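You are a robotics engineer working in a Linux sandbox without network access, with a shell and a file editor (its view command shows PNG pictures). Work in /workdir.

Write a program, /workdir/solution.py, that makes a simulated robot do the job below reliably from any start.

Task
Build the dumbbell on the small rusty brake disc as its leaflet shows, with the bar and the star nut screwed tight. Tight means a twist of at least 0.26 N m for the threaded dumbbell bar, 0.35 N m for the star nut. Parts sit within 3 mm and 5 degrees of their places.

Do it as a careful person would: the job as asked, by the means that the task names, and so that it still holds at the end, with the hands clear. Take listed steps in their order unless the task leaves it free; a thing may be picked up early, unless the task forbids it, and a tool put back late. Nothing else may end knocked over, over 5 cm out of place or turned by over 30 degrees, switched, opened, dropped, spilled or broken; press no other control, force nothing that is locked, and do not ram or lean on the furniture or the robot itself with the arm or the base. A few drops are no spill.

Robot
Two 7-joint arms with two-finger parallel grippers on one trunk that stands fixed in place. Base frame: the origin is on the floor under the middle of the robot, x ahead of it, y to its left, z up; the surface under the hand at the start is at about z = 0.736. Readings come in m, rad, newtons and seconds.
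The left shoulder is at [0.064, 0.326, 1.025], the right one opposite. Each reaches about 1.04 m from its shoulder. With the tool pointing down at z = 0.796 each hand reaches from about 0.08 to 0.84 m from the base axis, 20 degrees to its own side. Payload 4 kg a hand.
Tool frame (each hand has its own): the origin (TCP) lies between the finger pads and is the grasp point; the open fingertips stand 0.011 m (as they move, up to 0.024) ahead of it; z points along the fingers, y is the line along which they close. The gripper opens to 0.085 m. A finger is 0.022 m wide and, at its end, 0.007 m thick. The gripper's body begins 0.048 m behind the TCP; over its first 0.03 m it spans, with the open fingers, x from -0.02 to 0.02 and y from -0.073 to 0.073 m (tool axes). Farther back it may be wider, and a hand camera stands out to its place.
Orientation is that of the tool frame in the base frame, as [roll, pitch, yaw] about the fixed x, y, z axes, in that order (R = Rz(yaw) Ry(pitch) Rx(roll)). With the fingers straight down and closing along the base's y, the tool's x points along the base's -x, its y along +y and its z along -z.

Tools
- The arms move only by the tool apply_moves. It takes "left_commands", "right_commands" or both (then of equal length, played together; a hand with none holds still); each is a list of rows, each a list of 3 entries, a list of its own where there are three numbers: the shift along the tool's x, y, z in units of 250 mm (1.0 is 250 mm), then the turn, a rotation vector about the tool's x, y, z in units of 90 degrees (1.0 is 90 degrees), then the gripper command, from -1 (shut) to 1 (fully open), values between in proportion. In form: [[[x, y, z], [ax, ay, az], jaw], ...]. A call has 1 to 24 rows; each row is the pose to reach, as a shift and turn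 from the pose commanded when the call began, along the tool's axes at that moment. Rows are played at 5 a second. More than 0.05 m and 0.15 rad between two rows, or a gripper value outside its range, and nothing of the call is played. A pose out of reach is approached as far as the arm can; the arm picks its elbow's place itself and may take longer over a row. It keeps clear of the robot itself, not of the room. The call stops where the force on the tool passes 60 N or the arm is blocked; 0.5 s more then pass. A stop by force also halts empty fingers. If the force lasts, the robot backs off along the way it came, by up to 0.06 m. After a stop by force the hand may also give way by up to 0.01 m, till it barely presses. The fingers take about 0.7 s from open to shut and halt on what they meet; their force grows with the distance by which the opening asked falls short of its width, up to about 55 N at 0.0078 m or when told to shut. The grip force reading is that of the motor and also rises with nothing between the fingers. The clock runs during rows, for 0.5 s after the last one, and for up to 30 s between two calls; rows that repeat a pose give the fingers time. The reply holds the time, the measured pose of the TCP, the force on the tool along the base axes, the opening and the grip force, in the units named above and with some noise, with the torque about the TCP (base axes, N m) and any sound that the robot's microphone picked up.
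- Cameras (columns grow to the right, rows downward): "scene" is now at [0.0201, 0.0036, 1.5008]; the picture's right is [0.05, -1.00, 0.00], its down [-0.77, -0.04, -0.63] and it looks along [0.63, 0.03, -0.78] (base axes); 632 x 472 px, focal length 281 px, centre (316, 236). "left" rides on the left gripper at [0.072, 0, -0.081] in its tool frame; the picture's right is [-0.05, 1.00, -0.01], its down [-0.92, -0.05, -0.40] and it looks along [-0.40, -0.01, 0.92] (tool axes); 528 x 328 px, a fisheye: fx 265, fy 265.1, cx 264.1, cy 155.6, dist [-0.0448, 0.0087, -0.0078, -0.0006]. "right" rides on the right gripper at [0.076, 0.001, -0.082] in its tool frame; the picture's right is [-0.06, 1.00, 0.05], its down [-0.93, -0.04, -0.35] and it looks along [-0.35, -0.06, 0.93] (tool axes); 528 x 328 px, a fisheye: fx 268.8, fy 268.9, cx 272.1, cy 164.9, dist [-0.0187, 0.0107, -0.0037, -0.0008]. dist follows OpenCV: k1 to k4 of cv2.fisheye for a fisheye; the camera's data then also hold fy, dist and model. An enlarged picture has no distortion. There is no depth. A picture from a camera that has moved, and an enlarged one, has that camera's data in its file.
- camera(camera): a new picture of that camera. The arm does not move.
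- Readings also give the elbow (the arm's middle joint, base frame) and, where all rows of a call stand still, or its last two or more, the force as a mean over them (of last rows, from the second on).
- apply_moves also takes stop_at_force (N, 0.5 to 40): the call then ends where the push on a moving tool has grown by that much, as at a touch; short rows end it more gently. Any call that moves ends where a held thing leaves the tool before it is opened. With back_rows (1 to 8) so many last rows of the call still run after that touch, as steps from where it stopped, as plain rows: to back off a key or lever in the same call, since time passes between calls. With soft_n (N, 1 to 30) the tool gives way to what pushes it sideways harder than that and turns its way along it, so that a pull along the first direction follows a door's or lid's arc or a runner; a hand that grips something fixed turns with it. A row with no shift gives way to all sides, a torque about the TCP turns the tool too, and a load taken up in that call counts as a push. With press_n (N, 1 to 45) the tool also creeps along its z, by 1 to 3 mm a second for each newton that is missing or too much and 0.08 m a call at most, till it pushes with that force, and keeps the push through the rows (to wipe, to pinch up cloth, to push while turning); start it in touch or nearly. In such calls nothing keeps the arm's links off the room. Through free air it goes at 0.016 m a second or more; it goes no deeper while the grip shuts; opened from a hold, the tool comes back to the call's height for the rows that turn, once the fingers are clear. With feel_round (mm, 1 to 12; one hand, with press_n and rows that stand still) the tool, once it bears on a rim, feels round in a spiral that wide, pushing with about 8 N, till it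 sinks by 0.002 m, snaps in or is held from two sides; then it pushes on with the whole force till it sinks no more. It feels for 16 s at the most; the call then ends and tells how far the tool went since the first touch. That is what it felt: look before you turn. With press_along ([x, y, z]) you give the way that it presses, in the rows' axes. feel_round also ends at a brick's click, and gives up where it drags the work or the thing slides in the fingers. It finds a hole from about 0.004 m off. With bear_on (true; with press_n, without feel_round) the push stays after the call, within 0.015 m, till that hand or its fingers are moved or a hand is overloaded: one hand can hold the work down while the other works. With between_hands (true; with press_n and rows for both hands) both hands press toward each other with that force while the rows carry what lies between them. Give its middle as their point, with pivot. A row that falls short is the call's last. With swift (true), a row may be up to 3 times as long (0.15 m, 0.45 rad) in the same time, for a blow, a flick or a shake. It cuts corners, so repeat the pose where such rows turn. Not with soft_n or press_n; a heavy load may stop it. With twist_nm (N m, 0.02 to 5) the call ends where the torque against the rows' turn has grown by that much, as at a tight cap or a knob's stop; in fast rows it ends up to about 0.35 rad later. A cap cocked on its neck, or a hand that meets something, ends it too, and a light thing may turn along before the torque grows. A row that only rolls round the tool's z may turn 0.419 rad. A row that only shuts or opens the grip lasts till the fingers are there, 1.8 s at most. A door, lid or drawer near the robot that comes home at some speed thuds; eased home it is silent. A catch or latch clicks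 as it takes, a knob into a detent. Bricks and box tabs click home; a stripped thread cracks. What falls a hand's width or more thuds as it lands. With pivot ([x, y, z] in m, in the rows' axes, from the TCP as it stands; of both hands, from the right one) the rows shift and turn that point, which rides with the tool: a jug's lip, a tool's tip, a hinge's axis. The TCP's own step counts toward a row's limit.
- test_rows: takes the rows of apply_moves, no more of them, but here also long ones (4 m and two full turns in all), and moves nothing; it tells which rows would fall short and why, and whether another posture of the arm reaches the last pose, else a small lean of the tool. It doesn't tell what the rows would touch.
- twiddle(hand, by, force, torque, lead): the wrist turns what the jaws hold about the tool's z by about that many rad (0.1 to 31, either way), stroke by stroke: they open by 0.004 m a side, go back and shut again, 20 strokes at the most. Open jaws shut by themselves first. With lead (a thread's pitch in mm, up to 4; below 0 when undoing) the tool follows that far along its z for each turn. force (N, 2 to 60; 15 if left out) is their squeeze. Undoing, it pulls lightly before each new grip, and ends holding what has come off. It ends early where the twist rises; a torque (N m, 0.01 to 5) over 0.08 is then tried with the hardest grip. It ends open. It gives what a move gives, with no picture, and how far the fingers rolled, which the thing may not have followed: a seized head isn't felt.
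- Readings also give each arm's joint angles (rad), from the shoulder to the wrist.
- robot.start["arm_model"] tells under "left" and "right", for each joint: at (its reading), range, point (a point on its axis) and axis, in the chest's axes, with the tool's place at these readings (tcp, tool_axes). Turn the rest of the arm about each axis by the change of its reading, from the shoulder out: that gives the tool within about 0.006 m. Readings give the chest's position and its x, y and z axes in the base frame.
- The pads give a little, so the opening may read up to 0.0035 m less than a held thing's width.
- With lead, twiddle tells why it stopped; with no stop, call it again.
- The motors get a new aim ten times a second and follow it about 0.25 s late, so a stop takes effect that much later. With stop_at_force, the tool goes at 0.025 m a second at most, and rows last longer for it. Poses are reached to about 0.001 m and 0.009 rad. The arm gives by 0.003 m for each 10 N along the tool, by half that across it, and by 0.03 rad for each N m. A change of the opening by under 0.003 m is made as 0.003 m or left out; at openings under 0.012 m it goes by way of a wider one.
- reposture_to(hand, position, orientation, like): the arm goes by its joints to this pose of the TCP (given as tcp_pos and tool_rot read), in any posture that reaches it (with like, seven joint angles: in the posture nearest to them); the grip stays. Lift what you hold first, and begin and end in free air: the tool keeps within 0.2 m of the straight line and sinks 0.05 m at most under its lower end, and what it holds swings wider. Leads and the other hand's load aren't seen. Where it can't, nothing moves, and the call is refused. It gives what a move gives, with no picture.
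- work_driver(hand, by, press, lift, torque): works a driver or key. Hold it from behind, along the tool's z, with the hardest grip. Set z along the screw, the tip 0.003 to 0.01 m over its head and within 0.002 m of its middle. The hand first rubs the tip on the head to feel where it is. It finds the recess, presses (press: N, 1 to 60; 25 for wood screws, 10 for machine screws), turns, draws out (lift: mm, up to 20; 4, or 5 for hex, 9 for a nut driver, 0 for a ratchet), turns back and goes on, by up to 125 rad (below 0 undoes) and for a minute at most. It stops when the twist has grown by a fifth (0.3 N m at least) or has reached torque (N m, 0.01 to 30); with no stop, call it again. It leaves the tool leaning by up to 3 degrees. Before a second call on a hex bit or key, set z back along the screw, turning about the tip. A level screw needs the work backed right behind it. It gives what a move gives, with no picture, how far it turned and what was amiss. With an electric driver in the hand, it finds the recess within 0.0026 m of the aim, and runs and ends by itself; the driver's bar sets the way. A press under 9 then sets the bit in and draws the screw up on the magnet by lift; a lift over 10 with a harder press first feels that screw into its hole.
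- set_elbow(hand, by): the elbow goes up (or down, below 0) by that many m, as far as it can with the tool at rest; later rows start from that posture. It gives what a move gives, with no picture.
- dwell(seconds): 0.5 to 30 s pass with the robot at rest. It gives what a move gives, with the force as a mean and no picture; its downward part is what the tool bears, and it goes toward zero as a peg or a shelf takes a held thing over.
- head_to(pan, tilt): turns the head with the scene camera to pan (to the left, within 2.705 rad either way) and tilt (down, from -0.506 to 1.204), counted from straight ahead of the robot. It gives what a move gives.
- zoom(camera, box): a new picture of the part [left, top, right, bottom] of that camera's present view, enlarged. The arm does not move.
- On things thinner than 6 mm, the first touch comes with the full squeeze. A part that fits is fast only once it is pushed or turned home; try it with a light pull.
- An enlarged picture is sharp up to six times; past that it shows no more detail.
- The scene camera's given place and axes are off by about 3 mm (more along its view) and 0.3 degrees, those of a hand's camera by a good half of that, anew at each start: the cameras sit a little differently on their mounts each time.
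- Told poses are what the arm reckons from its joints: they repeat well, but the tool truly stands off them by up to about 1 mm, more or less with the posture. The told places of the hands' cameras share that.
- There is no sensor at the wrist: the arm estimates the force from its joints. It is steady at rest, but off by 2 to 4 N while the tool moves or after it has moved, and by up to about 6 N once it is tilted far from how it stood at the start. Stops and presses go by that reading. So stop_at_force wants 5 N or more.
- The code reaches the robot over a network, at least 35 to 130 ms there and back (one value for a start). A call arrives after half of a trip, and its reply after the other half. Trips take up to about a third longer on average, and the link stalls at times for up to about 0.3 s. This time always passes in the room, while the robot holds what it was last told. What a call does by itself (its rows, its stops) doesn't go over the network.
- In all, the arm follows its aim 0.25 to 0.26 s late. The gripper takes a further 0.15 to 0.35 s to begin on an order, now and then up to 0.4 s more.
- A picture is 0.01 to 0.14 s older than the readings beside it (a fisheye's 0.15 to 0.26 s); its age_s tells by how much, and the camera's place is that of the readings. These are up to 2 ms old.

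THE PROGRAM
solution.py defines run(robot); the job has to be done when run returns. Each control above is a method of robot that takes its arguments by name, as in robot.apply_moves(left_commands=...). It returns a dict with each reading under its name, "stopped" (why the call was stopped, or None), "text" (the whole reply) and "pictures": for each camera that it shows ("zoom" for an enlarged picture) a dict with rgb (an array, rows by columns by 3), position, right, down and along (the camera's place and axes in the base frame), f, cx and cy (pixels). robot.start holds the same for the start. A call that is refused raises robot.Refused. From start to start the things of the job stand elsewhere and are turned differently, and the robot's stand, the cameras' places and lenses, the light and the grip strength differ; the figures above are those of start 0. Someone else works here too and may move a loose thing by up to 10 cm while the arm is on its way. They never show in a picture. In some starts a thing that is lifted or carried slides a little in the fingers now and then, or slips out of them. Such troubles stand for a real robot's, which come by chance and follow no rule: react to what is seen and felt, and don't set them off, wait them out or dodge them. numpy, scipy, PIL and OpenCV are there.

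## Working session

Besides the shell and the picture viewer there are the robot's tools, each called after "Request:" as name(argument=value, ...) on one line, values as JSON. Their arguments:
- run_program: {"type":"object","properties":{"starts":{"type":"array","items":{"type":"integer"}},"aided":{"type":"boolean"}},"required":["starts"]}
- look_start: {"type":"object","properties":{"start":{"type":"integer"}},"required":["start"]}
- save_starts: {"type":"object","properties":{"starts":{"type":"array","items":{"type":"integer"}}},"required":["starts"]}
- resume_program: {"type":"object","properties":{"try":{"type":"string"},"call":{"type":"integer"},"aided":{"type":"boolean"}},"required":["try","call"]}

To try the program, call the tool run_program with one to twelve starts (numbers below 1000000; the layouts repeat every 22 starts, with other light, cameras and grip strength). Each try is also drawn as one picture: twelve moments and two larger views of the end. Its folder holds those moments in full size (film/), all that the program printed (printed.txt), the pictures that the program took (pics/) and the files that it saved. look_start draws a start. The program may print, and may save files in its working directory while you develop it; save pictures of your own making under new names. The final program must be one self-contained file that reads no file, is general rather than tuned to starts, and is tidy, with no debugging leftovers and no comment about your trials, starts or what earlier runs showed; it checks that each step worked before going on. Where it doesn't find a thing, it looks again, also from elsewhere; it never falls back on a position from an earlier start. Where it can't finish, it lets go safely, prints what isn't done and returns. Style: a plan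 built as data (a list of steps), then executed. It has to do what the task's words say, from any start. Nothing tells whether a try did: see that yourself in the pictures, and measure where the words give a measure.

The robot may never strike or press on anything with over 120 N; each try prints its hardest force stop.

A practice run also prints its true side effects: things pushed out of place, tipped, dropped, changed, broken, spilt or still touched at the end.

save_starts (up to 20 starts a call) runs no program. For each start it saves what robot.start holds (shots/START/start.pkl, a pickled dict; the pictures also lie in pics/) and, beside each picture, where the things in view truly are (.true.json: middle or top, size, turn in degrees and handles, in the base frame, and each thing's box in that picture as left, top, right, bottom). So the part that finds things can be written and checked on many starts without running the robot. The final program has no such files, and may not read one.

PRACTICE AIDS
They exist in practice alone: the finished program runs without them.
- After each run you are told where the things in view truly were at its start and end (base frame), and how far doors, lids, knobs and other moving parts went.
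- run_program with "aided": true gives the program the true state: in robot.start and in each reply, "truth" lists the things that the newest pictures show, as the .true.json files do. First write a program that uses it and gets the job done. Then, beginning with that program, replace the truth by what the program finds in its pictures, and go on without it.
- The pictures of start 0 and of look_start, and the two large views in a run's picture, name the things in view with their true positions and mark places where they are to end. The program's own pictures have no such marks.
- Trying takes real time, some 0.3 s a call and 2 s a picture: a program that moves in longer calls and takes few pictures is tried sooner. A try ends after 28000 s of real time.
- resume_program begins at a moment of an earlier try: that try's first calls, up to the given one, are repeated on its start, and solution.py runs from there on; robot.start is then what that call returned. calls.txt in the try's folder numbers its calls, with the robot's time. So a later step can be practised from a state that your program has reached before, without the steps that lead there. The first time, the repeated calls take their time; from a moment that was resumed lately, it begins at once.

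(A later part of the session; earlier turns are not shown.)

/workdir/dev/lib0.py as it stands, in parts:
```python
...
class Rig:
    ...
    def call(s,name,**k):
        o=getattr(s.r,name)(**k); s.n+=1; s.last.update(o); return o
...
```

```bash
cd /workdir && awk '$1>=55 && $1<=135' runs/016_start1/log.txt | grep -v SPOT | sed 's/ q \[[^]]*\]//' | cut -c1-200
```

```text
55   mv r 112.7 2  [0.5299, -0.3896, 1.1498] 0.798 F [-0.9, 0.8, 0.4] Mz -0.16 w 0.0  
56   mv l 114.3 2  [0.4193, 0.3902, 1.1502] 0.0 F [-1.0, -0.8, -1.9] Mz 0.15 w 0.0853  
57   mv r 117.2 8  [0.4948, -0.1076, 1.0612] 1.064 F [-0.6, 0.7, 0.6] Mz -0.33 w 0.0  
58   mv r 119.0 6  [0.4942, -0.1054, 0.8403] 1.079 F [-0.4, 1.0, 1.8] Mz -0.04 w 0.0  
59   mv r 121.3 5  [0.5258, -0.0477, 0.7995] 1.059 F [-0.8, 0.3, 1.3] Mz -0.17 w 0.0  
60   mv r 123.5 8 {'press_n': 22, 'bear_on': True} [0.5271, -0.0466, 0.7919] 1.077 F [-4.6, -3.0, 21.5] Mz -0.04 w 0.0  
61   mv l 126.4 8  [0.4953, 0.1227, 1.0614] -0.442 F [-1.0, -0.1, -0.8] Mz 0.12 w 0.0853  
62   mv l 128.7 5  [0.514, 0.0537, 1.0413] -0.555 F [-1.1, -0.5, -1.8] Mz 0.1 w 0.0853  
63 FIT sight hand bar tip m 0.39 moved [3.3, 1.8, -0.0] lean 0.0 err [-0.7, -0.2, -3.6] tilt 0 yaw -178.0
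64   mv l 130.4 2  [0.5146, 0.0534, 1.0412] -0.555 F [-1.1, -0.4, -0.9] Mz 0.16 w 0.0343  
65   mv l 132.5 8  [0.5396, 0.0401, 1.0403] 0.387 F [-0.9, 0.5, -1.0] Mz -0.04 w 0.0343  
66   mv l 134.5 7  [0.5625, 0.0283, 1.0413] 1.21 F [-1.2, -1.0, -0.2] Mz 0.08 w 0.0343  
67   mv l 136.0 5  [0.5679, 0.0245, 1.0413] 1.447 F [-1.3, 0.6, -1.4] Mz 0.04 w 0.0343  
68   mv l 139.4 2 {'stop_at_force': 10} [0.5681, 0.0245, 0.972] 1.447 F [-0.1, 0.5, -1.4] Mz 0.17 w 0.0343  
69   mv l 140.7 4  [0.5694, 0.0256, 0.9722] 1.447 F [-0.6, -0.4, -1.4] Mz 0.2 w 0.0343  
70   mv l 142.1 4  [0.5681, 0.0245, 0.9717] 1.447 F [-0.6, -0.5, -1.5] Mz 0.17 w 0.0343  
71   mv l 143.6 2  [0.5685, 0.0245, 0.9722] 1.449 F [0.5, -0.3, -0.5] Mz 0.15 w 0.0179  
72   mv l 148.1 17 {'twist_nm': 0.5} [0.5689, 0.0249, 0.9709] -2.74 F [0.7, 0.5, 0.6] Mz 0.13 w 0.0179  
73   mv l 149.7 2  [0.5678, 0.024, 0.9704] -2.74 F [-1.1, 0.4, -1.0] Mz 0.13 w 0.0348  
74   mv l 153.7 11  [0.568, 0.0248, 0.9701] 1.452 F [-0.2, 0.9, -2.0] Mz 0.04 w 0.0348  
75   mv l 155.1 2  [0.5685, 0.0246, 0.9705] 1.45 F [0.0, -0.4, -1.6] Mz 0.03 w 0.0185  
76   mv l 159.4 17 {'twist_nm': 0.5} [0.5689, 0.0249, 0.9693] -2.74 F [1.8, 1.1, -1.3] Mz 0.02 w 0.0185  
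77   mv l 160.7 2  [0.5676, 0.0244, 0.9695] -2.74 F [-0.8, 0.4, -1.8] Mz -0.06 w 0.0348  
78   mv l 164.9 11  [0.5682, 0.0249, 0.9689] 1.457 F [-1.3, 0.4, -1.0] Mz 0.04 w 0.0348  
79   mv l 166.5 2  [0.5684, 0.0244, 0.9695] 1.447 F [1.1, -0.4, -1.4] Mz -0.11 w 0.0185  
80   mv l 172.1 17 {'twist_nm': 0.5} [0.5693, 0.0253, 0.9682] -2.744 F [1.5, 1.0, -0.9] Mz -0.06 w 0.0185  
81   mv l 173.5 2  [0.5676, 0.0241, 0.9683] -2.739 F [-0.2, -0.5, -1.3] Mz -0.06 w 0.0348  
82   mv l 177.6 11  [0.568, 0.0242, 0.9679] 1.454 F [-0.9, 0.2, -0.5] Mz 0.03 w 0.0348  
83   mv l 179.2 2  [0.5684, 0.0248, 0.9682] 1.452 F [-0.1, -1.2, -0.8] Mz 0.02 w 0.0179  
84   mv l 182.0 11 {'twist_nm': 0.5} [0.5685, 0.0253, 0.9673] -1.258 F [0.4, 1.9, -1.1] Mz 0.06 w 0.0179  
85   mv l 188.0 19 {'twist_nm': 0.3} [0.5689, 0.0252, 0.9669] -2.738 F [0.0, 0.9, -0.2] Mz -0.02 w 0.0179  
86   mv l 189.3 2  [0.5684, 0.0242, 0.9674] -2.738 F [-1.6, -0.3, -1.0] Mz 0.06 w 0.0348  
87   mv l 193.4 11  [0.5681, 0.0239, 0.9674] 1.456 F [-0.4, -0.3, -2.0] Mz -0.02 w 0.0348  
88   mv l 195.0 2  [0.5684, 0.0246, 0.9663] 1.456 F [1.0, 0.3, -1.0] Mz -0.05 w 0.0185  
89   mv l 201.2 24 {'twist_nm': 0.3} [0.5681, 0.0251, 0.9659] -0.452 F [-1.4, 3.0, -1.0] Mz 0.06 w 0.0185  
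90   mv l 206.5 24 {'twist_nm': 0.3} [0.569, 0.0254, 0.9655] -2.351 F [0.7, 2.3, -0.6] Mz 0.02 w 0.0185  
91   mv l 208.1 5 {'twist_nm': 0.3} [0.5689, 0.0251, 0.9654] -2.728 F [0.2, 2.1, -1.0] Mz -0.07 w 0.0185  
92   mv l 209.5 2  [0.5675, 0.0244, 0.9655] -2.728 F [-0.6, -0.4, -0.9] Mz -0.06 w 0.0348  
93   mv l 213.9 11  [0.5685, 0.0242, 0.9652] 1.459 F [-0.2, 0.3, 0.4] Mz 0.09 w 0.0348  
94   mv l 215.3 2  [0.5685, 0.0246, 0.9655] 1.459 F [0.8, 0.6, 0.1] Mz 0.07 w 0.0185  
95   mv l 220.4 24 {'twist_nm': 0.3} [0.568, 0.0252, 0.965] -0.164 F [0.9, 1.3, 0.0] Mz -0.15 w 0.0179 stopped in row 21 (left hand): the torque grew by the amount asked; the commanded pose is  
96   mv l 221.5 3  [0.568, 0.0253, 0.9649] -0.182 F [1.2, 0.3, 0.5] Mz 0.32 w 0.0179  
97   mv l 222.7 3  [0.5679, 0.0254, 0.9649] -0.222 F [1.6, -0.9, -0.1] Mz 0.37 w 0.0179  
98   mv l 223.8 3  [0.5679, 0.0254, 0.9649] -0.266 F [0.7, -0.4, -0.5] Mz 0.38 w 0.0179  
99   mv l 225.0 3  [0.568, 0.0255, 0.9649] -0.302 F [1.2, -0.7, 0.6] Mz 0.31 w 0.0179  
100   mv l 226.1 3  [0.568, 0.0256, 0.9649] -0.339 F [1.1, -1.2, -0.9] Mz 0.28 w 0.0179  
101   mv l 227.3 3  [0.5681, 0.0257, 0.9649] -0.382 F [1.1, -0.4, -0.6] Mz 0.24 w 0.0179  
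102   mv l 228.4 3  [0.5687, 0.0254, 0.9651] -0.421 F [1.4, -0.3, -0.9] Mz 0.24 w 0.0185  
103   mv l 229.6 3  [0.5691, 0.0249, 0.9651] -0.464 F [2.5, -1.1, -0.8] Mz 0.32 w 0.0185  
104   mv l 230.7 3  [0.5692, 0.0251, 0.9651] -0.506 F [2.4, -0.9, -1.3] Mz 0.25 w 0.0185  
105   mv l 231.9 3  [0.5692, 0.0249, 0.9649] -0.541 F [3.0, -1.4, -1.5] Mz 0.27 w 0.0185  
106   mv l 233.1 3  [0.5692, 0.025, 0.9649] -0.581 F [2.8, -0.3, -1.4] Mz 0.1 w 0.0185  
107   mv l 234.2 3  [0.5694, 0.0252, 0.9649] -0.625 F [2.3, -0.6, -1.7] Mz -0.02 w 0.0185  
108   mv l 235.4 3  [0.5695, 0.0252, 0.9649] -0.666 F [2.9, 0.2, -1.5] Mz 0.02 w 0.0185  
109   mv l 236.7 24 {'twist_nm': 0.3} [0.569, 0.0259, 0.9651] -0.848 F [1.3, 1.1, -1.0] Mz -0.28 w 0.0185 stopped in row 4 (left hand): the torque grew by the amount asked; the commanded pose is n 
110   mv l 237.8 3  [0.5706, 0.0254, 0.965] -0.874 F [3.9, -0.5, -0.9] Mz 0.21 w 0.0185  
111   mv l 239.0 3  [0.5702, 0.0253, 0.9652] -0.915 F [3.4, -0.9, -1.2] Mz 0.17 w 0.0185  
112   mv l 240.1 3  [0.5704, 0.0254, 0.9651] -0.951 F [3.6, -0.7, -1.5] Mz 0.16 w 0.0185  
113   mv l 241.9 23 {'twist_nm': 0.3} [0.5708, 0.0267, 0.9653] -1.302 F [1.0, 1.5, -0.1] Mz -0.03 w 0.0185 stopped in row 6 (left hand): the torque grew by the amount asked; the commanded pose is n 
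114   mv l 243.0 3  [0.5717, 0.0262, 0.9654] -1.33 F [1.9, 0.7, -0.2] Mz 0.3 w 0.0185  
115   mv l 244.2 3  [0.5725, 0.0254, 0.9653] -1.37 F [2.2, -0.2, -0.5] Mz 0.39 w 0.0185  
116   mv l 245.3 3  [0.5723, 0.0252, 0.9654] -1.405 F [2.8, -0.4, -0.5] Mz 0.36 w 0.0185  
117   mv l 246.5 3  [0.5722, 0.0248, 0.9657] -1.449 F [3.3, -0.1, -0.9] Mz 0.43 w 0.0185  
118   mv l 247.6 3  [0.5724, 0.0249, 0.9657] -1.49 F [4.1, -1.2, -0.7] Mz 0.37 w 0.0185  
119   mv l 248.8 3  [0.5726, 0.0248, 0.9658] -1.53 F [3.7, -1.5, -0.2] Mz 0.3 w 0.0185  
120   mv l 249.9 3  [0.573, 0.0251, 0.9656] -1.578 F [3.9, -0.8, -0.3] Mz 0.27 w 0.0185  
121   mv l 251.1 3  [0.573, 0.0253, 0.9657] -1.611 F [3.4, -1.7, -1.1] Mz 0.34 w 0.0179  
122   mv l 252.3 3  [0.5728, 0.0253, 0.9658] -1.649 F [3.2, 0.1, -0.6] Mz 0.34 w 0.0179  
123   mv l 253.4 3  [0.573, 0.0254, 0.9659] -1.686 F [3.4, -0.3, -1.9] Mz 0.49 w 0.0185  
124   mv l 254.6 3  [0.5727, 0.0255, 0.966] -1.726 F [3.9, -0.4, -0.9] Mz 0.53 w 0.0185  
125   mv l 255.7 3  [0.5726, 0.0251, 0.9661] -1.77 F [3.9, -2.0, -1.0] Mz 0.46 w 0.0185  
126   mv l 256.9 3  [0.5729, 0.025, 0.9661] -1.81 F [5.5, -2.0, -0.7] Mz 0.34 w 0.0185  
127   mv l 258.1 3  [0.5727, 0.0246, 0.9661] -1.845 F [4.0, -1.1, -0.8] Mz 0.24 w 0.0185  
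128   mv l 261.2 12 {'twist_nm': 0.3} [0.5739, 0.0243, 0.9666] -2.473 F [3.3, 0.2, -1.4] Mz 0.1 w 0.0185 stopped in row 10 (left hand): the torque grew by the amount asked; the commanded pose is  
129   mv l 262.4 3  [0.5751, 0.0244, 0.9662] -2.501 F [3.6, -2.3, -2.0] Mz 0.46 w 0.0185  
130   mv l 263.5 3  [0.5752, 0.0239, 0.9662] -2.545 F [3.8, -1.9, -2.1] Mz 0.52 w 0.0185  
131   mv l 264.7 3  [0.5749, 0.0231, 0.9662] -2.587 F [3.4, -1.6, -1.8] Mz 0.46 w 0.0185  
132   mv l 265.9 3  [0.5749, 0.0235, 0.9661] -2.625 F [3.3, -1.2, -2.0] Mz 0.38 w 0.0185  
133   mv l 267.0 3  [0.5748, 0.0227, 0.9661] -2.671 F [3.7, -2.3, -2.7] Mz 0.31 w 0.0185  
134   mv l 268.1 3  [0.5751, 0.0229, 0.966] -2.709 F [3.8, -1.3, -2.5] Mz 0.3 w 0.0185  
135   mv l 269.3 3  [0.5746, 0.0232, 0.966] -2.753 F [2.8, -2.3, -2.7] Mz 0.3 w 0.0185  
```

```bash
cd /workdir && ls -l --time-style=full-iso runs/016_start0/ runs/016_start1/ | cut -c30-; head -3 runs/016_start1/calls.txt | cut -c1-200; sed -n 94,96p runs/016_start1/calls.txt | cut -c1-200; grep -B3 -A12 "torque grew" runs/016_start0/log.txt | sed 's/ q \[[^]]*\]//' | cut -c1-125 | grep mv; grep "mv r" runs/016_start1/log.txt | sed -n 7,14p | cut -c1-200; cat dev/lib0.py | head -60
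```

```text
9503 1970-01-01 00:00:00.000000000 +0000 calls.txt
0616 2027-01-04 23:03:27.842187861 +0000 data.pkl
4096 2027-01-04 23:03:48.062188828 +0000 film
6411 1970-01-01 00:00:00.000000000 +0000 film.png
8569 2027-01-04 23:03:27.814187860 +0000 log.txt
4096 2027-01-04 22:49:49.419892553 +0000 pics
  60 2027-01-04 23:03:27.814187860 +0000 printed.txt
1514 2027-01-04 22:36:39.012056805 +0000 solution.py



7235 1970-01-01 00:00:00.000000000 +0000 calls.txt
4187 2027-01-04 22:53:14.642158546 +0000 data.pkl
4096 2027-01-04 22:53:36.566159594 +0000 film
0529 1970-01-01 00:00:00.000000000 +0000 film.png
2377 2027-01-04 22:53:14.631394641 +0000 log.txt
4096 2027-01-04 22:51:20.611976209 +0000 pics
 377 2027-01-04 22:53:14.634158546 +0000 printed.txt
1514 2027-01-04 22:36:36.360151923 +0000 solution.py
1 2.3 s apply_moves
2 4.0 s apply_moves
3 4.1 s camera
94 215.3 s apply_moves
95 220.4 s apply_moves
96 221.5 s apply_moves
82   mv l 180.3 11  [0.5409, 0.0538, 0.9884] 1.485 F [-1.0, -0.7, -0.9] Mz -0.04 w 0.0373  
83   mv l 181.9 2  [0.542, 0.0539, 0.9885] 1.484 F [2.0, 1.5, -0.1] Mz -0.02 w 0.0205  
84   mv l 184.8 11 {'twist_nm': 0.5} [0.5417, 0.0569, 0.9878] -1.232 F [-0.2, 2.9, 1.3] Mz 0.02 w 0.0205  
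85   mv l 188.9 19 {'twist_nm': 0.3} [0.5453, 0.0574, 0.9872] -2.436 F [0.2, -1.3, 0.1] Mz -0.15 w 0.0205 stopped in row 16 (
86   mv l 190.1 3  [0.5455, 0.0574, 0.9872] -2.445 F [0.6, -2.1, 0.2] Mz 0.48 w 0.0205  
87   mv l 191.3 3  [0.5461, 0.057, 0.9871] -2.482 F [3.0, -3.3, 0.1] Mz 0.7 w 0.0205  
88   mv l 193.1 2  [0.5457, 0.0569, 0.9874] -2.48 F [-1.4, -0.9, 0.1] Mz -0.02 w 0.0373  
89   mv l 194.9 2  [0.546, 0.0569, 0.9873] -2.48 F [-1.4, -1.2, 0.2] Mz 0.02 w 0.0849  
90   mv l 197.2 8  [0.5279, 0.0662, 1.069] -1.892 F [-0.1, 0.6, 0.6] Mz -0.08 w 0.0849  
91   mv l 199.4 8  [0.5015, 0.078, 1.0688] -0.885 F [-0.2, 0.6, -1.5] Mz -0.24 w 0.0849  
92   mv l 202.3 8  [0.4524, 0.253, 1.1127] -0.232 F [-0.3, -0.3, -0.8] Mz -0.12 w 0.0849  
93   mv l 205.1 7  [0.4194, 0.3908, 1.1509] 0.0 F [0.2, -0.1, -1.0] Mz -0.1 w 0.0849  
94   mv r 208.0 8  [0.5039, -0.1048, 0.9354] 1.325 F [-1.8, -0.7, 0.4] Mz -0.15 w 0.0  
95   mv r 210.9 8  [0.5175, -0.248, 1.1186] 1.057 F [-1.2, -0.3, -0.4] Mz -0.02 w 0.0  
96   mv r 213.7 7  [0.5298, -0.3911, 1.1504] 0.8 F [-0.7, -0.8, 0.9] Mz 0.03 w 0.0  
405   mv l 805.0 2  [0.5435, 0.0556, 1.019] 2.725 F [-0.4, -2.4, -1.2] Mz -0.09 w 0.078  
406   mv l 809.1 11  [0.5433, 0.0553, 1.019] 0.628 F [0.0, -0.9, 0.1] Mz -0.01 w 0.078  
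407   mv l 811.2 2  [0.544, 0.0551, 1.0198] 0.626 F [1.6, -1.8, 2.4] Mz -0.03 w 0.0612  
408   mv l 815.0 24 {'twist_nm': 0.3} [0.5439, 0.0556, 1.0195] -0.346 F [1.9, -1.7, 1.0] Mz -0.45 w 0.0612 stopped in row 13 
409   mv l 816.2 3  [0.5439, 0.0556, 1.0195] -0.358 F [1.5, -2.3, 0.4] Mz 0.2 w 0.0612  
410   mv l 817.4 3  [0.5439, 0.0556, 1.0195] -0.394 F [1.0, -2.5, 0.4] Mz 0.29 w 0.0612  
411   mv l 818.6 3  [0.5439, 0.0556, 1.0195] -0.436 F [1.4, -1.8, 0.5] Mz 0.4 w 0.0612  
412   mv l 819.8 3  [0.5441, 0.0559, 1.0197] -0.478 F [0.8, -1.6, 0.6] Mz 0.6 w 0.0612  
413   mv l 821.0 3  [0.5441, 0.0559, 1.0197] -0.513 F [1.2, -0.3, 1.0] Mz 0.51 w 0.0612  
414   mv l 822.1 3  [0.5441, 0.0559, 1.0197] -0.553 F [2.4, -0.9, 1.4] Mz 0.57 w 0.0612  
415   mv l 823.3 3  [0.5443, 0.0559, 1.0197] -0.593 F [2.1, -1.1, -0.2] Mz 0.6 w 0.0612  
416   mv l 824.5 3  [0.5445, 0.0559, 1.0196] -0.633 F [1.4, -1.8, -0.5] Mz 0.71 w 0.0612  
417   mv l 825.9 2  [0.544, 0.0558, 1.02] -0.651 F [-0.5, -0.5, -0.3] Mz 0.02 w 0.078  
418   mv l 827.2 2  [0.5438, 0.0556, 1.0204] -0.651 F [-0.5, -0.3, -0.2] Mz 0.0 w 0.0849  
419   mv l 829.6 8  [0.4591, 0.2207, 1.1041] -0.295 F [-0.2, -1.4, -0.4] Mz -0.24 w 0.0849  
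420   mv l 830.8 3  [0.4354, 0.3221, 1.1327] -0.119 F [-0.5, -1.3, -1.1] Mz -0.21 w 0.0849  
60   mv r 123.5 8 {'press_n': 22, 'bear_on': True} [0.5271, -0.0466, 0.7919] 1.077 F [-4.6, -3.0, 21.5] Mz -0.04 w 0.0 q [-0.0, 1.0, -0.2, 2.2, 0.9, -0.9, 0.1]  
167   mv r 317.9 8  [0.4961, -0.1055, 0.9766] 1.045 F [0.3, 0.4, 0.0] Mz -0.28 w 0.0 q [-0.3, 0.4, -0.4, 2.2, 1.6, -0.6, -0.7]  
172   mv r 328.8 2  [0.5299, -0.3901, 1.15] 0.807 F [0.0, 2.2, 1.8] Mz -0.15 w 0.0 q [-0.8, 0.2, -0.1, 1.7, 2.1, -1.3, -1.3]  
174   mv r 331.9 8  [0.4954, -0.1168, 1.0607] 1.042 F [-1.0, 0.1, 2.3] Mz -0.2 w 0.0 q [-0.4, 0.2, -0.4, 2.1, 1.9, -0.8, -1.1]  
175   mv r 333.9 6  [0.496, -0.1179, 0.8412] 1.039 F [-1.1, 0.4, 2.0] Mz -0.18 w 0.0 q [-0.2, 0.8, -0.2, 2.3, 1.1, -0.8, 0.0]  
176   mv r 335.5 5  [0.5289, -0.0587, 0.7992] 1.047 F [-0.7, 0.0, 1.5] Mz -0.1 w 0.0 q [-0.0, 0.9, -0.2, 2.2, 0.9, -0.8, 0.1]  
177   mv r 337.6 8 {'press_n': 22, 'bear_on': True} [0.5298, -0.0583, 0.792] 1.068 F [-3.7, -2.1, 22.7] Mz -0.08 w 0.0 q [-0.0, 1.0, -0.2, 2.2, 0.9, -0.9, 0.2]  
231   mv r 418.6 8  [0.4979, -0.116, 0.9764] 1.031 F [-0.4, 1.3, -1.1] Mz -0.2 w 0.0 q [-0.4, 0.4, -0.4, 2.2, 1.6, -0.6, -0.7]  
import numpy as np, cv2, pickle
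from scipy.spatial.transform import Rotation as Rot
UP=np.array([0,0,1.])
def rz(a): return Rot.from_rotvec([0,0,a]).as_matrix()
def tool(az,tilt):
    """fingers lean toward azimuth az by tilt from straight down; camera on the far/upper side"""
    s,c=np.sin(tilt),np.cos(tilt)
    return rz(az)@np.array([[c,0,s],[0,-1,0],[s,0,-c]])
class Rig:
    def __init__(s,robot):
        s.r=robot; s.last=dict(robot.start); s.jaw={h:(1.0 if robot.start[h+'_gripper_width']>0.083 else (-1.0 if robot.start[h+'_finger_force']>15 else robot.start[h+'_gripper_width']/0.0425-1)) for h in('left','right')}; s.n=0
    def call(s,name,**k):
        o=getattr(s.r,name)(**k); s.n+=1; s.last.update(o); return o
    def p(s,h): return np.array(s.last[h+'_tcp_pos'])
    def R(s,h): return Rot.from_euler('xyz',s.last[h+'_tool_rot']).as_matrix()
    def q(s,h): return np.array(s.last[h+'_joint angles'])
    def F(s,h): return np.array(s.last[h+'_ft_force'])
    def rows(s,h,way,step=0.045,turn=0.14,hold=0):
        p0,R0=s.p(h),s.R(h); pa,Ra=p0,R0; out=[]
        for pb,Rb in way:
            pb=pa if pb is None else np.array(pb,float); Rb=Ra if Rb is None else Rb
            w=Rot.from_matrix(Ra.T@Rb).as_rotvec()
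            n=max(1,int(np.ceil(max(np.linalg.norm(pb-pa)/step,np.linalg.norm(w)/turn))))
            for i in range(1,n+1): out.append((pa+(pb-pa)*i/n,Ra@Rot.from_rotvec(w*i/n).as_matrix()))
            pa,Ra=pb,Rb
        return out+[out[-1]]*hold
    def enc(s,h,poses):
        p0,R0=s.p(h),s.R(h)
        return [[(R0.T@(p-p0)/0.25).tolist(),(Rot.from_matrix(R0.T@R).as_rotvec()/(np.pi/2)).tolist(),float(s.jaw[h])] for p,R in poses]
    def go(s,h,p=None,R=None,step=0.045,turn=0.14,hold=0,**k):
        poses=s.rows(h,[(p,R)],step,turn,hold)
        for i in range(0,len(poses),20):
            o=s.call('apply_moves',**{h+'_commands':s.enc(h,poses[i:i+20])},**k)
            if o['stopped']: print('STOP',s.n,o['stopped'][:70]); break
        return o
    def grip(s,h,w):
        s.jaw[h]=float(np.clip(w/0.0425-1,-1,1))
        return s.call('apply_moves',**{h+'_commands':[[[0,0,0],[0,0,0],s.jaw[h]]]*2})
    def show(s,h,tag=''):
        L=s.last; print(s.n,tag,'t',L['time_s'],'p',L[h+'_tcp_pos'],'r',L[h+'_tool_rot'],'F',L[h+'_ft_force'],'M',L[h+'_moment'],'w',L[h+'_gripper_width'],L[h+'_finger_force'],'q',np.round(s.q(h),2).tolist())
def project(c,P):
    d=np.asarray(P,float)-np.array(c['position']); x,y,z=d@np.array(c['right']),d@np.array(c['down']),d@np.array(c['along'])
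    if c.get('model')=='fisheye':
        r=np.hypot(x,y); t=np.arctan2(r,z); k=c['dist']; td=t*(1+k[0]*t**2+k[1]*t**4+k[2]*t**6+k[3]*t**8); g=td/np.maximum(r,1e-9)
    else: g=1/z
    return np.stack([c['cx']+c['f']*x*g,c['cy']+c.get('fy',c['f'])*y*g],-1)
def zoom_at(g,name,cam,P,k):
    H,W=cam['rgb'].shape[:2]; u,v=project(cam,P); w,h=W/k/2,H/k/2
    u=np.clip(u,w,W-w); v=np.clip(v,h,H-h)
    return g.call('zoom',camera=name,box=[int(round(x)) for x in(u-w,v-h,u+w,v+h)])['pictures']['zoom']
def truth(o,name): return [t for t in o['truth'] if t['name']==name]
class Arm:
    def __init__(s,start,h):
        m=start['arm_model'][h]; C=np.array(start['chest axes']).T; o=np.array(start['chest position'])
        s.at=np.array(m['at']); s.lim=np.array(m['range']); s.pt=np.array(m['point'])@C.T+o; s.ax=np.array(m['axis'])@C.T
        s.ax/=np.linalg.norm(s.ax,axis=1)[:,None]
        s.tcp=C@m['tcp']+o; s.R=C@np.array(m['tool_axes']).T
    def fk(s,q):
        Rs=Rot.from_rotvec(s.ax*(q-s.at)[:,None]).as_matrix(); R=np.eye(3); t=np.zeros(3); P=[];A=[]
        for i in range(7):
```

```bash
cd /workdir && awk '$1>=68 && $1<=88' runs/016_start0/log.txt | cut -c1-330; awk '$1>=359 && $1<=375' runs/016_start0/log.txt | cut -c1-130
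```

```text
68   mv l 142.7 4  [0.5409, 0.0541, 0.9927] 1.484 F [-1.8, -0.1, 1.0] Mz -0.03 w 0.0373 q [0.4, 0.6, -0.1, 1.1, 0.1, 1.4, -2.1]  
69   mv l 144.1 4  [0.5422, 0.0534, 0.9924] 1.483 F [-1.8, 1.2, 1.1] Mz -0.04 w 0.0373 q [0.4, 0.6, -0.1, 1.1, 0.1, 1.4, -2.1]  
70   mv l 145.5 4  [0.5405, 0.0536, 0.9928] 1.483 F [-0.9, 0.9, 0.6] Mz -0.08 w 0.0373 q [0.4, 0.6, -0.1, 1.1, 0.1, 1.4, -2.1]  
71   mv l 147.1 2  [0.5419, 0.0542, 0.9921] 1.485 F [2.9, -1.1, 0.3] Mz -0.12 w 0.0205 q [0.4, 0.6, -0.1, 1.2, 0.1, 1.4, -2.1]  
72   mv l 151.5 17 {'twist_nm': 0.5} [0.5426, 0.0551, 0.9906] -2.705 F [2.4, 1.9, -0.9] Mz -0.05 w 0.0205 q [0.1, 0.9, -1.1, 1.1, 0.8, 1.6, 1.7]  
73   mv l 152.9 2  [0.5407, 0.0537, 0.9909] -2.709 F [-0.2, 1.3, -0.4] Mz -0.18 w 0.0373 q [0.0, 0.9, -1.1, 1.1, 0.8, 1.6, 1.7]  
74   mv l 156.9 11  [0.5411, 0.0534, 0.9907] 1.483 F [-1.1, -0.6, 0.2] Mz -0.01 w 0.0373 q [1.1, 0.8, 1.2, 1.2, -0.8, 1.6, -1.5]  
75   mv l 158.7 2  [0.5416, 0.0537, 0.9912] 1.484 F [0.8, -0.8, 0.5] Mz 0.01 w 0.0207 q [1.1, 0.8, 1.2, 1.2, -0.8, 1.6, -1.5]  
76   mv l 163.0 17 {'twist_nm': 0.5} [0.5436, 0.0562, 0.9895] -2.707 F [1.4, 1.9, 0.2] Mz -0.19 w 0.0207 q [0.1, 0.8, -0.8, 1.1, 0.5, 1.4, 1.8]  
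77   mv l 164.3 2  [0.5407, 0.0539, 0.9898] -2.709 F [-0.6, 0.0, 0.2] Mz -0.22 w 0.0373 q [0.1, 0.8, -0.8, 1.1, 0.5, 1.4, 1.8]  
78   mv l 168.5 11  [0.5402, 0.0537, 0.9895] 1.482 F [-0.6, -1.0, -1.3] Mz -0.04 w 0.0373 q [1.0, 0.8, 1.2, 1.2, -0.7, 1.5, -1.5]  
79   mv l 170.1 2  [0.5418, 0.0536, 0.9897] 1.48 F [1.6, -0.3, -1.3] Mz -0.08 w 0.0207 q [1.0, 0.8, 1.2, 1.2, -0.7, 1.5, -1.5]  
80   mv l 174.4 17 {'twist_nm': 0.5} [0.5446, 0.0567, 0.9881] -2.705 F [4.7, 1.0, -0.4] Mz 0.07 w 0.0207 q [0.1, 0.8, -0.8, 1.1, 0.5, 1.4, 1.8]  
81   mv l 176.2 2  [0.5443, 0.0567, 0.9885] -2.707 F [0.2, 0.3, -0.5] Mz 0.05 w 0.0373 q [0.1, 0.8, -0.8, 1.1, 0.5, 1.4, 1.8]  
82   mv l 180.3 11  [0.5409, 0.0538, 0.9884] 1.485 F [-1.0, -0.7, -0.9] Mz -0.04 w 0.0373 q [1.0, 0.8, 1.2, 1.2, -0.7, 1.5, -1.5]  
83   mv l 181.9 2  [0.542, 0.0539, 0.9885] 1.484 F [2.0, 1.5, -0.1] Mz -0.02 w 0.0205 q [1.0, 0.8, 1.2, 1.2, -0.7, 1.5, -1.5]  
84   mv l 184.8 11 {'twist_nm': 0.5} [0.5417, 0.0569, 0.9878] -1.232 F [-0.2, 2.9, 1.3] Mz 0.02 w 0.0205 q [0.2, 0.7, -0.6, 1.2, 0.4, 1.4, 0.5]  
85   mv l 188.9 19 {'twist_nm': 0.3} [0.5453, 0.0574, 0.9872] -2.436 F [0.2, -1.3, 0.1] Mz -0.15 w 0.0205 q [0.1, 0.8, -0.9, 1.1, 0.6, 1.5, 1.5] stopped in row 16 (left hand): the torque grew by the amount asked; the commanded pose is  
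86   mv l 190.1 3  [0.5455, 0.0574, 0.9872] -2.445 F [0.6, -2.1, 0.2] Mz 0.48 w 0.0205 q [0.1, 0.8, -0.9, 1.1, 0.6, 1.5, 1.6]  
87   mv l 191.3 3  [0.5461, 0.057, 0.9871] -2.482 F [3.0, -3.3, 0.1] Mz 0.7 w 0.0205 q [0.1, 0.8, -0.9, 1.1, 0.6, 1.5, 1.6]  
88   mv l 193.1 2  [0.5457, 0.0569, 0.9874] -2.48 F [-1.4, -0.9, 0.1] Mz -0.02 w 0.0373 q [0.1, 0.8, -0.9, 1.1, 0.6, 1.5, 1.6]  
359   mv l 687.4 4  [0.5436, 0.0556, 1.0308] 1.181 F [-1.6, 0.1, -0.1] Mz -0.02 w 0.0773 q [0.4, 0.6, -0.3, 1.0, 0.2, 1.5, -1.8]  
360   mv l 689.5 2  [0.5443, 0.0551, 1.0317] 1.183 F [-1.0, -1.0, 1.8] Mz -0.11 w 0.0607 q [0.4, 0.6, -0.3, 1.0, 0.2, 1.5, -1.8]  
361   mv l 694.0 17 {'twist_nm': 0.5} [0.5444, 0.0551, 1.03] -3.011 F [2.4, -1.9, 2.4] Mz -0.15 w 0.0607 q [0.1, 0.9, -1.2, 1.0, 0
362   mv l 695.4 2  [0.544, 0.0549, 1.0294] -3.007 F [-0.6, -1.3, 0.0] Mz -0.22 w 0.0775 q [0.1, 0.9, -1.2, 1.0, 0.8, 1.7, 2.0]  
363   mv l 699.5 11  [0.5435, 0.0554, 1.0294] 1.181 F [-1.0, -0.4, -1.0] Mz -0.18 w 0.0775 q [1.0, 0.7, 1.0, 1.1, -0.6, 1.6, -1.3]
364   mv l 701.4 2  [0.5443, 0.0553, 1.0299] 1.18 F [0.0, -0.7, 0.4] Mz -0.25 w 0.0607 q [1.0, 0.7, 1.0, 1.1, -0.6, 1.6, -1.3]  
365   mv l 707.1 17 {'twist_nm': 0.5} [0.5446, 0.0553, 1.0285] -3.007 F [3.8, -1.3, 1.4] Mz -0.15 w 0.0607 q [0.1, 0.8, -0.9, 1.0,
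366   mv l 709.3 2  [0.5444, 0.0552, 1.0288] -3.014 F [-0.4, -0.3, -0.9] Mz -0.2 w 0.0775 q [0.1, 0.8, -0.9, 1.0, 0.6, 1.6, 2.1]  
367   mv l 713.6 11  [0.544, 0.055, 1.0284] 1.187 F [1.1, -0.5, 0.9] Mz -0.13 w 0.0775 q [1.0, 0.8, 1.1, 1.1, -0.7, 1.6, -1.3]  
368   mv l 715.6 2  [0.5441, 0.0548, 1.0286] 1.183 F [3.9, -2.3, 2.2] Mz -0.1 w 0.0607 q [1.0, 0.8, 1.1, 1.1, -0.7, 1.6, -1.3]  
369   mv l 720.0 17 {'twist_nm': 0.5} [0.545, 0.0554, 1.027] -3.011 F [3.9, -1.8, 3.1] Mz -0.04 w 0.0607 q [0.1, 0.8, -0.9, 1.0, 0
370   mv l 722.2 2  [0.5447, 0.0553, 1.0273] -3.018 F [-1.0, -0.8, 0.4] Mz -0.05 w 0.0775 q [0.1, 0.8, -0.9, 1.0, 0.6, 1.6, 2.1]  
371   mv l 726.5 11  [0.5432, 0.0552, 1.0266] 1.187 F [-1.4, 0.9, 0.3] Mz -0.14 w 0.0775 q [1.0, 0.8, 1.1, 1.1, -0.7, 1.6, -1.3]  
372   mv l 728.5 2  [0.5442, 0.0545, 1.0269] 1.183 F [0.1, -2.5, 1.5] Mz -0.15 w 0.0612 q [1.0, 0.8, 1.1, 1.1, -0.7, 1.6, -1.3]  
373   mv l 733.3 17 {'twist_nm': 0.5} [0.5448, 0.0555, 1.0255] -3.012 F [4.8, -0.2, 0.8] Mz -0.05 w 0.0612 q [0.1, 0.8, -0.9, 1.0,
374   mv l 735.8 2  [0.5446, 0.0553, 1.0258] -3.019 F [1.1, 0.4, -0.3] Mz -0.08 w 0.0775 q [0.1, 0.8, -0.9, 1.0, 0.6, 1.6, 2.1]  
375   mv l 740.2 11  [0.5438, 0.0557, 1.024] 1.184 F [-1.3, -2.2, -0.5] Mz -0.16 w 0.0775 q [1.0, 0.8, 1.1, 1.1, -0.7, 1.6, -1.3] 
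```

```bash
cd /workdir
cat > dev/e10.py <<'E'
def run(robot):
    g=Rig(robot); print([k for k in robot.start])
    def st(tag):
        L=g.last; T={t['name']:t for t in L.get('truth',[])}; b=T.get('threaded dumbbell bar'); d=T.get('rusty dumbbell disc')
        print(tag,L['time_s'],L['left_tcp_pos'][:2],round(np.degrees(L['left_tool_rot'][2]),1),'F',L['left_ft_force'][:2],'Mz',L['left_moment'][2],'w',L['left_gripper_width'],L['left_finger_force'],'R',L['right_ft_force'],'bar',b and (b['yaw'],b['tilt']),'disc',d and (d['centre'][:2],d['yaw']),file=f,flush=True)
    f=open('log.txt','w')
    def roll(a,n,wait=0,**k):
        return g.call('apply_moves',left_commands=[[[0,0,0],[0,0,a*min(i+1,n)/n/(np.pi/2)],-1] for i in range(n+wait)],**k)
    st('start'); roll(0.9,6,2); st('r')
    for i in range(36):
        o=roll(0.05,1,2); st(i)
    print(o['text'][-300:],file=f,flush=True)
E
cat dev/lib0.py dev/e10.py > solution.py
```

```text
(no output)
```

Request:
resume_program(try="runs/016_start1", call=94, aided=true)

```text
start 1: the program ran to its end; ended at 259 s after 37 calls; force stops 0; side effects: db low is still touched; db bar is still touched; picture: runs/017_start1/film.png
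truly, at the start (base frame, m): rusty dumbbell disc middle [0.568, 0.025, 0.756], turned -92.0 degrees; timing sprocket middle [0.4, -0.057, 0.753], turned -143.0 degrees; hand guard middle [0.713, -0.19, 0.748], turned -93.0 degrees; dumbbell grip middle [0.609, -0.109, 0.791], turned -116.0 degrees; hand guard middle [0.621, -0.262, 0.748], turned -75.0 degrees; timing sprocket middle [0.488, -0.235, 0.753], turned -104.0 degrees; grey dumbbell disc middle [0.534, 0.241, 0.766], turned -96.0 degrees; thick brass washer middle [0.511, -0.332, 0.747], turned -57.0 degrees; threaded dumbbell bar middle [0.722, 0.135, 0.879], turned -159.0 degrees; star nut middle [0.753, 0.275, 0.752], turned -91.0 degrees; bar block middle [0.722, 0.135, 0.756], turned -122.0 degrees; white spacer middle [0.504, 0.449, 0.747], turned -81.0 degrees; black pulley wheel middle [0.589, 0.48, 0.752], turned -107.0 degrees; long steel sleeve middle [0.687, 0.465, 0.761], turned -120.0 degrees; white spacer middle [0.543, 0.545, 0.747], turned -61.0 degrees
truly, at the end (base frame, m): rusty dumbbell disc middle [0.572, 0.023, 0.757], turned -96.0 degrees; timing sprocket middle [0.4, -0.057, 0.753], turned -143.0 degrees; hand guard middle [0.713, -0.19, 0.748], turned -93.0 degrees; dumbbell grip middle [0.609, -0.109, 0.791], turned -116.0 degrees; hand guard middle [0.621, -0.262, 0.748], turned -75.0 degrees; timing sprocket middle [0.488, -0.235, 0.753], turned -104.0 degrees; grey dumbbell disc middle [0.534, 0.241, 0.766], turned -96.0 degrees; thick brass washer middle [0.511, -0.332, 0.747], turned -57.0 degrees; threaded dumbbell bar middle [0.571, 0.022, 0.869], turned -35.0 degrees; star nut middle [0.753, 0.275, 0.752], turned -91.0 degrees; bar block middle [0.721, 0.135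, 0.756], turned -122.0 degrees; dumbbell leaflet middle [0.885, -0.134, 0.865], turned -90.0 degrees
['stopped', 'text', 'time_s', 'left_tcp_pos', 'left_tool_rot', 'left_ft_force', 'left_mean force', 'left_moment', 'left_gripper_width', 'left_finger_force', 'left_joint angles', 'left_elbow', 'right_tcp_pos', 'right_tool_rot', 'right_ft_force', 'right_mean force', 'right_still pressing with', 'right_moment', 'right_gripper_width', 'right_finger_force', 'right_joint angles', 'right_elbow', "left joints allow a turn about the tool's z of", 'chest position', 'chest axes', 'head pan, tilt', 'truth', 'pictures', 'arm_model']
```

```bash
cd /workdir; cat runs/017_start1/log.txt
```

```text
start 215.3 [0.5682, 0.0246] 83.6 F [0.8, 0.6] Mz 0.07 w 0.0185 37.6 R [-4.4, -2.6, 21.9] bar (64.0, 0) disc ([0.569, 0.025], -92.0)
r 217.4 [0.5678, 0.0249] 32.1 F [-0.3, 0.5] Mz -0.05 w 0.0185 37.6 R [-4.4, -2.6, 21.9] bar (12.0, 0) disc ([0.569, 0.025], -92.0)
0 218.6 [0.5677, 0.0249] 29.1 F [0.3, 0.2] Mz -0.1 w 0.0185 37.5 R [-4.4, -2.6, 22.0] bar (9.0, 0) disc ([0.569, 0.025], -92.0)
1 219.7 [0.5679, 0.025] 26.4 F [-2.5, 0.5] Mz -0.03 w 0.0185 38.0 R [-4.3, -2.5, 21.8] bar (6.0, 0) disc ([0.569, 0.025], -92.0)
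2 220.9 [0.5678, 0.0249] 23.4 F [1.0, 1.6] Mz -0.1 w 0.0185 37.5 R [-4.3, -2.5, 21.8] bar (3.0, 0) disc ([0.569, 0.025], -92.0)
3 222.0 [0.5678, 0.025] 20.7 F [0.1, -0.3] Mz -0.08 w 0.0185 37.5 R [-4.3, -2.5, 21.9] bar (1.0, 0) disc ([0.569, 0.025], -92.0)
4 223.2 [0.5679, 0.0251] 17.7 F [0.3, -0.6] Mz -0.04 w 0.0185 38.1 R [-4.3, -2.4, 21.8] bar (-2.0, 0) disc ([0.569, 0.025], -92.0)
5 224.3 [0.5679, 0.025] 14.9 F [0.4, 1.3] Mz 0.06 w 0.0185 37.9 R [-4.3, -2.3, 21.8] bar (-5.0, 0) disc ([0.569, 0.025], -92.0)
6 225.5 [0.568, 0.0251] 12.2 F [-2.0, 1.5] Mz 0.1 w 0.0185 37.5 R [-4.1, -2.2, 21.7] bar (-8.0, 0) disc ([0.569, 0.025], -92.0)
7 226.7 [0.568, 0.0251] 9.6 F [-0.2, 3.0] Mz 0.12 w 0.0185 37.9 R [-4.2, -2.2, 21.7] bar (-10.0, 0) disc ([0.569, 0.025], -92.0)
8 227.8 [0.5682, 0.0249] 6.6 F [0.4, 2.5] Mz 0.16 w 0.0185 37.7 R [-4.2, -2.2, 21.7] bar (-13.0, 0) disc ([0.569, 0.025], -92.0)
9 228.9 [0.5684, 0.0249] 3.9 F [-0.4, 0.9] Mz 0.14 w 0.0185 38.0 R [-4.2, -2.1, 21.7] bar (-16.0, 0) disc ([0.569, 0.025], -92.0)
10 230.1 [0.5683, 0.025] 0.9 F [0.6, 1.4] Mz 0.23 w 0.0185 37.6 R [-4.1, -2.1, 21.7] bar (-18.0, 0) disc ([0.57, 0.025], -92.0)
11 231.3 [0.5682, 0.0249] -1.8 F [0.5, 0.4] Mz 0.17 w 0.0185 38.7 R [-4.2, -2.0, 21.7] bar (-18.0, 0) disc ([0.57, 0.025], -92.0)
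12 232.4 [0.5683, 0.0248] -5.0 F [1.0, 2.7] Mz 0.17 w 0.0185 37.6 R [-4.3, -2.1, 21.7] bar (-19.0, 0) disc ([0.57, 0.025], -92.0)
13 233.6 [0.5682, 0.0248] -7.3 F [0.5, 2.0] Mz 0.3 w 0.0179 38.2 R [-4.2, -2.0, 21.6] bar (-19.0, 0) disc ([0.57, 0.025], -92.0)
14 234.7 [0.5685, 0.0249] -10.4 F [1.2, 1.7] Mz 0.3 w 0.0179 37.9 R [-4.3, -2.0, 21.7] bar (-20.0, 0) disc ([0.57, 0.025], -93.0)
15 235.9 [0.5687, 0.0248] -13.2 F [0.8, 2.2] Mz 0.29 w 0.0179 37.7 R [-4.2, -1.8, 21.6] bar (-23.0, 0) disc ([0.57, 0.025], -93.0)
16 237.0 [0.5689, 0.0249] -16.0 F [1.9, 0.1] Mz 0.26 w 0.0179 38.0 R [-4.3, -1.8, 21.6] bar (-26.0, 0) disc ([0.57, 0.025], -93.0)
17 238.2 [0.569, 0.0249] -19.0 F [2.1, -0.8] Mz 0.21 w 0.0179 38.4 R [-4.3, -1.7, 21.7] bar (-28.0, 0) disc ([0.57, 0.025], -93.0)
18 239.3 [0.5687, 0.0249] -21.5 F [3.6, 0.6] Mz 0.32 w 0.0185 37.8 R [-4.4, -1.8, 21.8] bar (-30.0, 0) disc ([0.57, 0.025], -93.0)
19 240.5 [0.569, 0.0249] -24.3 F [2.4, -0.4] Mz 0.35 w 0.0185 37.5 R [-4.4, -1.8, 21.7] bar (-32.0, 0) disc ([0.571, 0.024], -94.0)
20 241.6 [0.5691, 0.0248] -27.5 F [2.4, 1.7] Mz 0.36 w 0.0185 37.6 R [-4.5, -1.7, 21.7] bar (-33.0, 0) disc ([0.571, 0.024], -94.0)
21 242.8 [0.5688, 0.0249] -30.3 F [4.6, -0.6] Mz 0.2 w 0.0185 37.6 R [-4.6, -1.7, 21.9] bar (-33.0, 0) disc ([0.571, 0.024], -94.0)
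22 243.9 [0.5688, 0.0249] -33.2 F [2.7, 1.3] Mz 0.23 w 0.0185 37.9 R [-4.6, -1.8, 22.0] bar (-33.0, 0) disc ([0.571, 0.024], -94.0)
23 245.1 [0.5687, 0.0249] -36.0 F [4.3, 0.4] Mz 0.25 w 0.0185 37.3 R [-4.7, -1.8, 21.8] bar (-33.0, 0) disc ([0.571, 0.024], -94.0)
24 246.2 [0.5691, 0.025] -39.0 F [3.4, 1.6] Mz 0.34 w 0.0185 37.7 R [-4.6, -1.7, 21.9] bar (-33.0, 0) disc ([0.571, 0.024], -94.0)
25 247.4 [0.5686, 0.0249] -42.0 F [3.1, 1.5] Mz 0.22 w 0.0179 37.7 R [-4.6, -1.9, 21.8] bar (-33.0, 0) disc ([0.571, 0.024], -94.0)
26 248.6 [0.5692, 0.0254] -44.4 F [1.9, 1.1] Mz 0.47 w 0.0179 38.2 R [-4.5, -1.7, 21.8] bar (-33.0, 0) disc ([0.571, 0.024], -94.0)
27 249.8 [0.569, 0.0254] -47.4 F [4.3, 0.1] Mz 0.46 w 0.0185 38.2 R [-4.6, -1.7, 21.9] bar (-33.0, 0) disc ([0.571, 0.024], -95.0)
28 250.9 [0.5691, 0.0247] -50.3 F [3.6, -0.1] Mz 0.39 w 0.0185 37.8 R [-5.2, -1.8, 22.0] bar (-35.0, 0) disc ([0.572, 0.023], -96.0)
29 252.1 [0.5694, 0.0248] -53.2 F [3.5, -1.2] Mz 0.26 w 0.0185 37.7 R [-5.2, -1.8, 22.1] bar (-35.0, 0) disc ([0.572, 0.023], -96.0)
30 253.2 [0.5696, 0.025] -56.1 F [4.3, -0.4] Mz 0.22 w 0.0185 37.6 R [-5.5, -1.9, 22.5] bar (-35.0, 0) disc ([0.572, 0.023], -96.0)
31 254.4 [0.5699, 0.025] -59.0 F [3.0, 0.8] Mz 0.23 w 0.0185 38.0 R [-5.2, -1.8, 22.0] bar (-35.0, 0) disc ([0.572, 0.023], -96.0)
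32 255.5 [0.5699, 0.0248] -61.8 F [2.4, 0.8] Mz 0.07 w 0.0185 38.2 R [-5.2, -1.8, 22.0] bar (-35.0, 0) disc ([0.572, 0.023], -96.0)
33 256.7 [0.5702, 0.025] -64.6 F [4.2, 0.3] Mz 0.02 w 0.0185 37.8 R [-5.1, -1.9, 22.1] bar (-35.0, 0) disc ([0.572, 0.023], -96.0)
34 257.8 [0.5696, 0.0249] -67.7 F [2.5, 0.6] Mz 0.16 w 0.0179 37.4 R [-5.4, -1.9, 22.1] bar (-35.0, 1) disc ([0.572, 0.023], -96.0)
35 259.0 [0.5696, 0.0253] -70.2 F [3.5, 0.0] Mz 0.26 w 0.0179 38.1 R [-5.3, -1.9, 22.1] bar (-35.0, 1) disc ([0.572, 0.023], -96.0)
 [-0.009, 0.965, -0.223, 2.175, 0.874, -0.852, 0.129]
right_elbow: [0.405, -0.338, 1.2661]
left joints allow a turn about the tool's z of: [2.443, -4.363]
chest position: [-0.0002, -0.0001, 1.0249]
chest axes: [[1.0, 0.0, 0.0003], [0.0, 1.0, 0.0], [-0.0003, 0.0, 1.0]]
head pan, tilt: [-0.094, 0.892]
```

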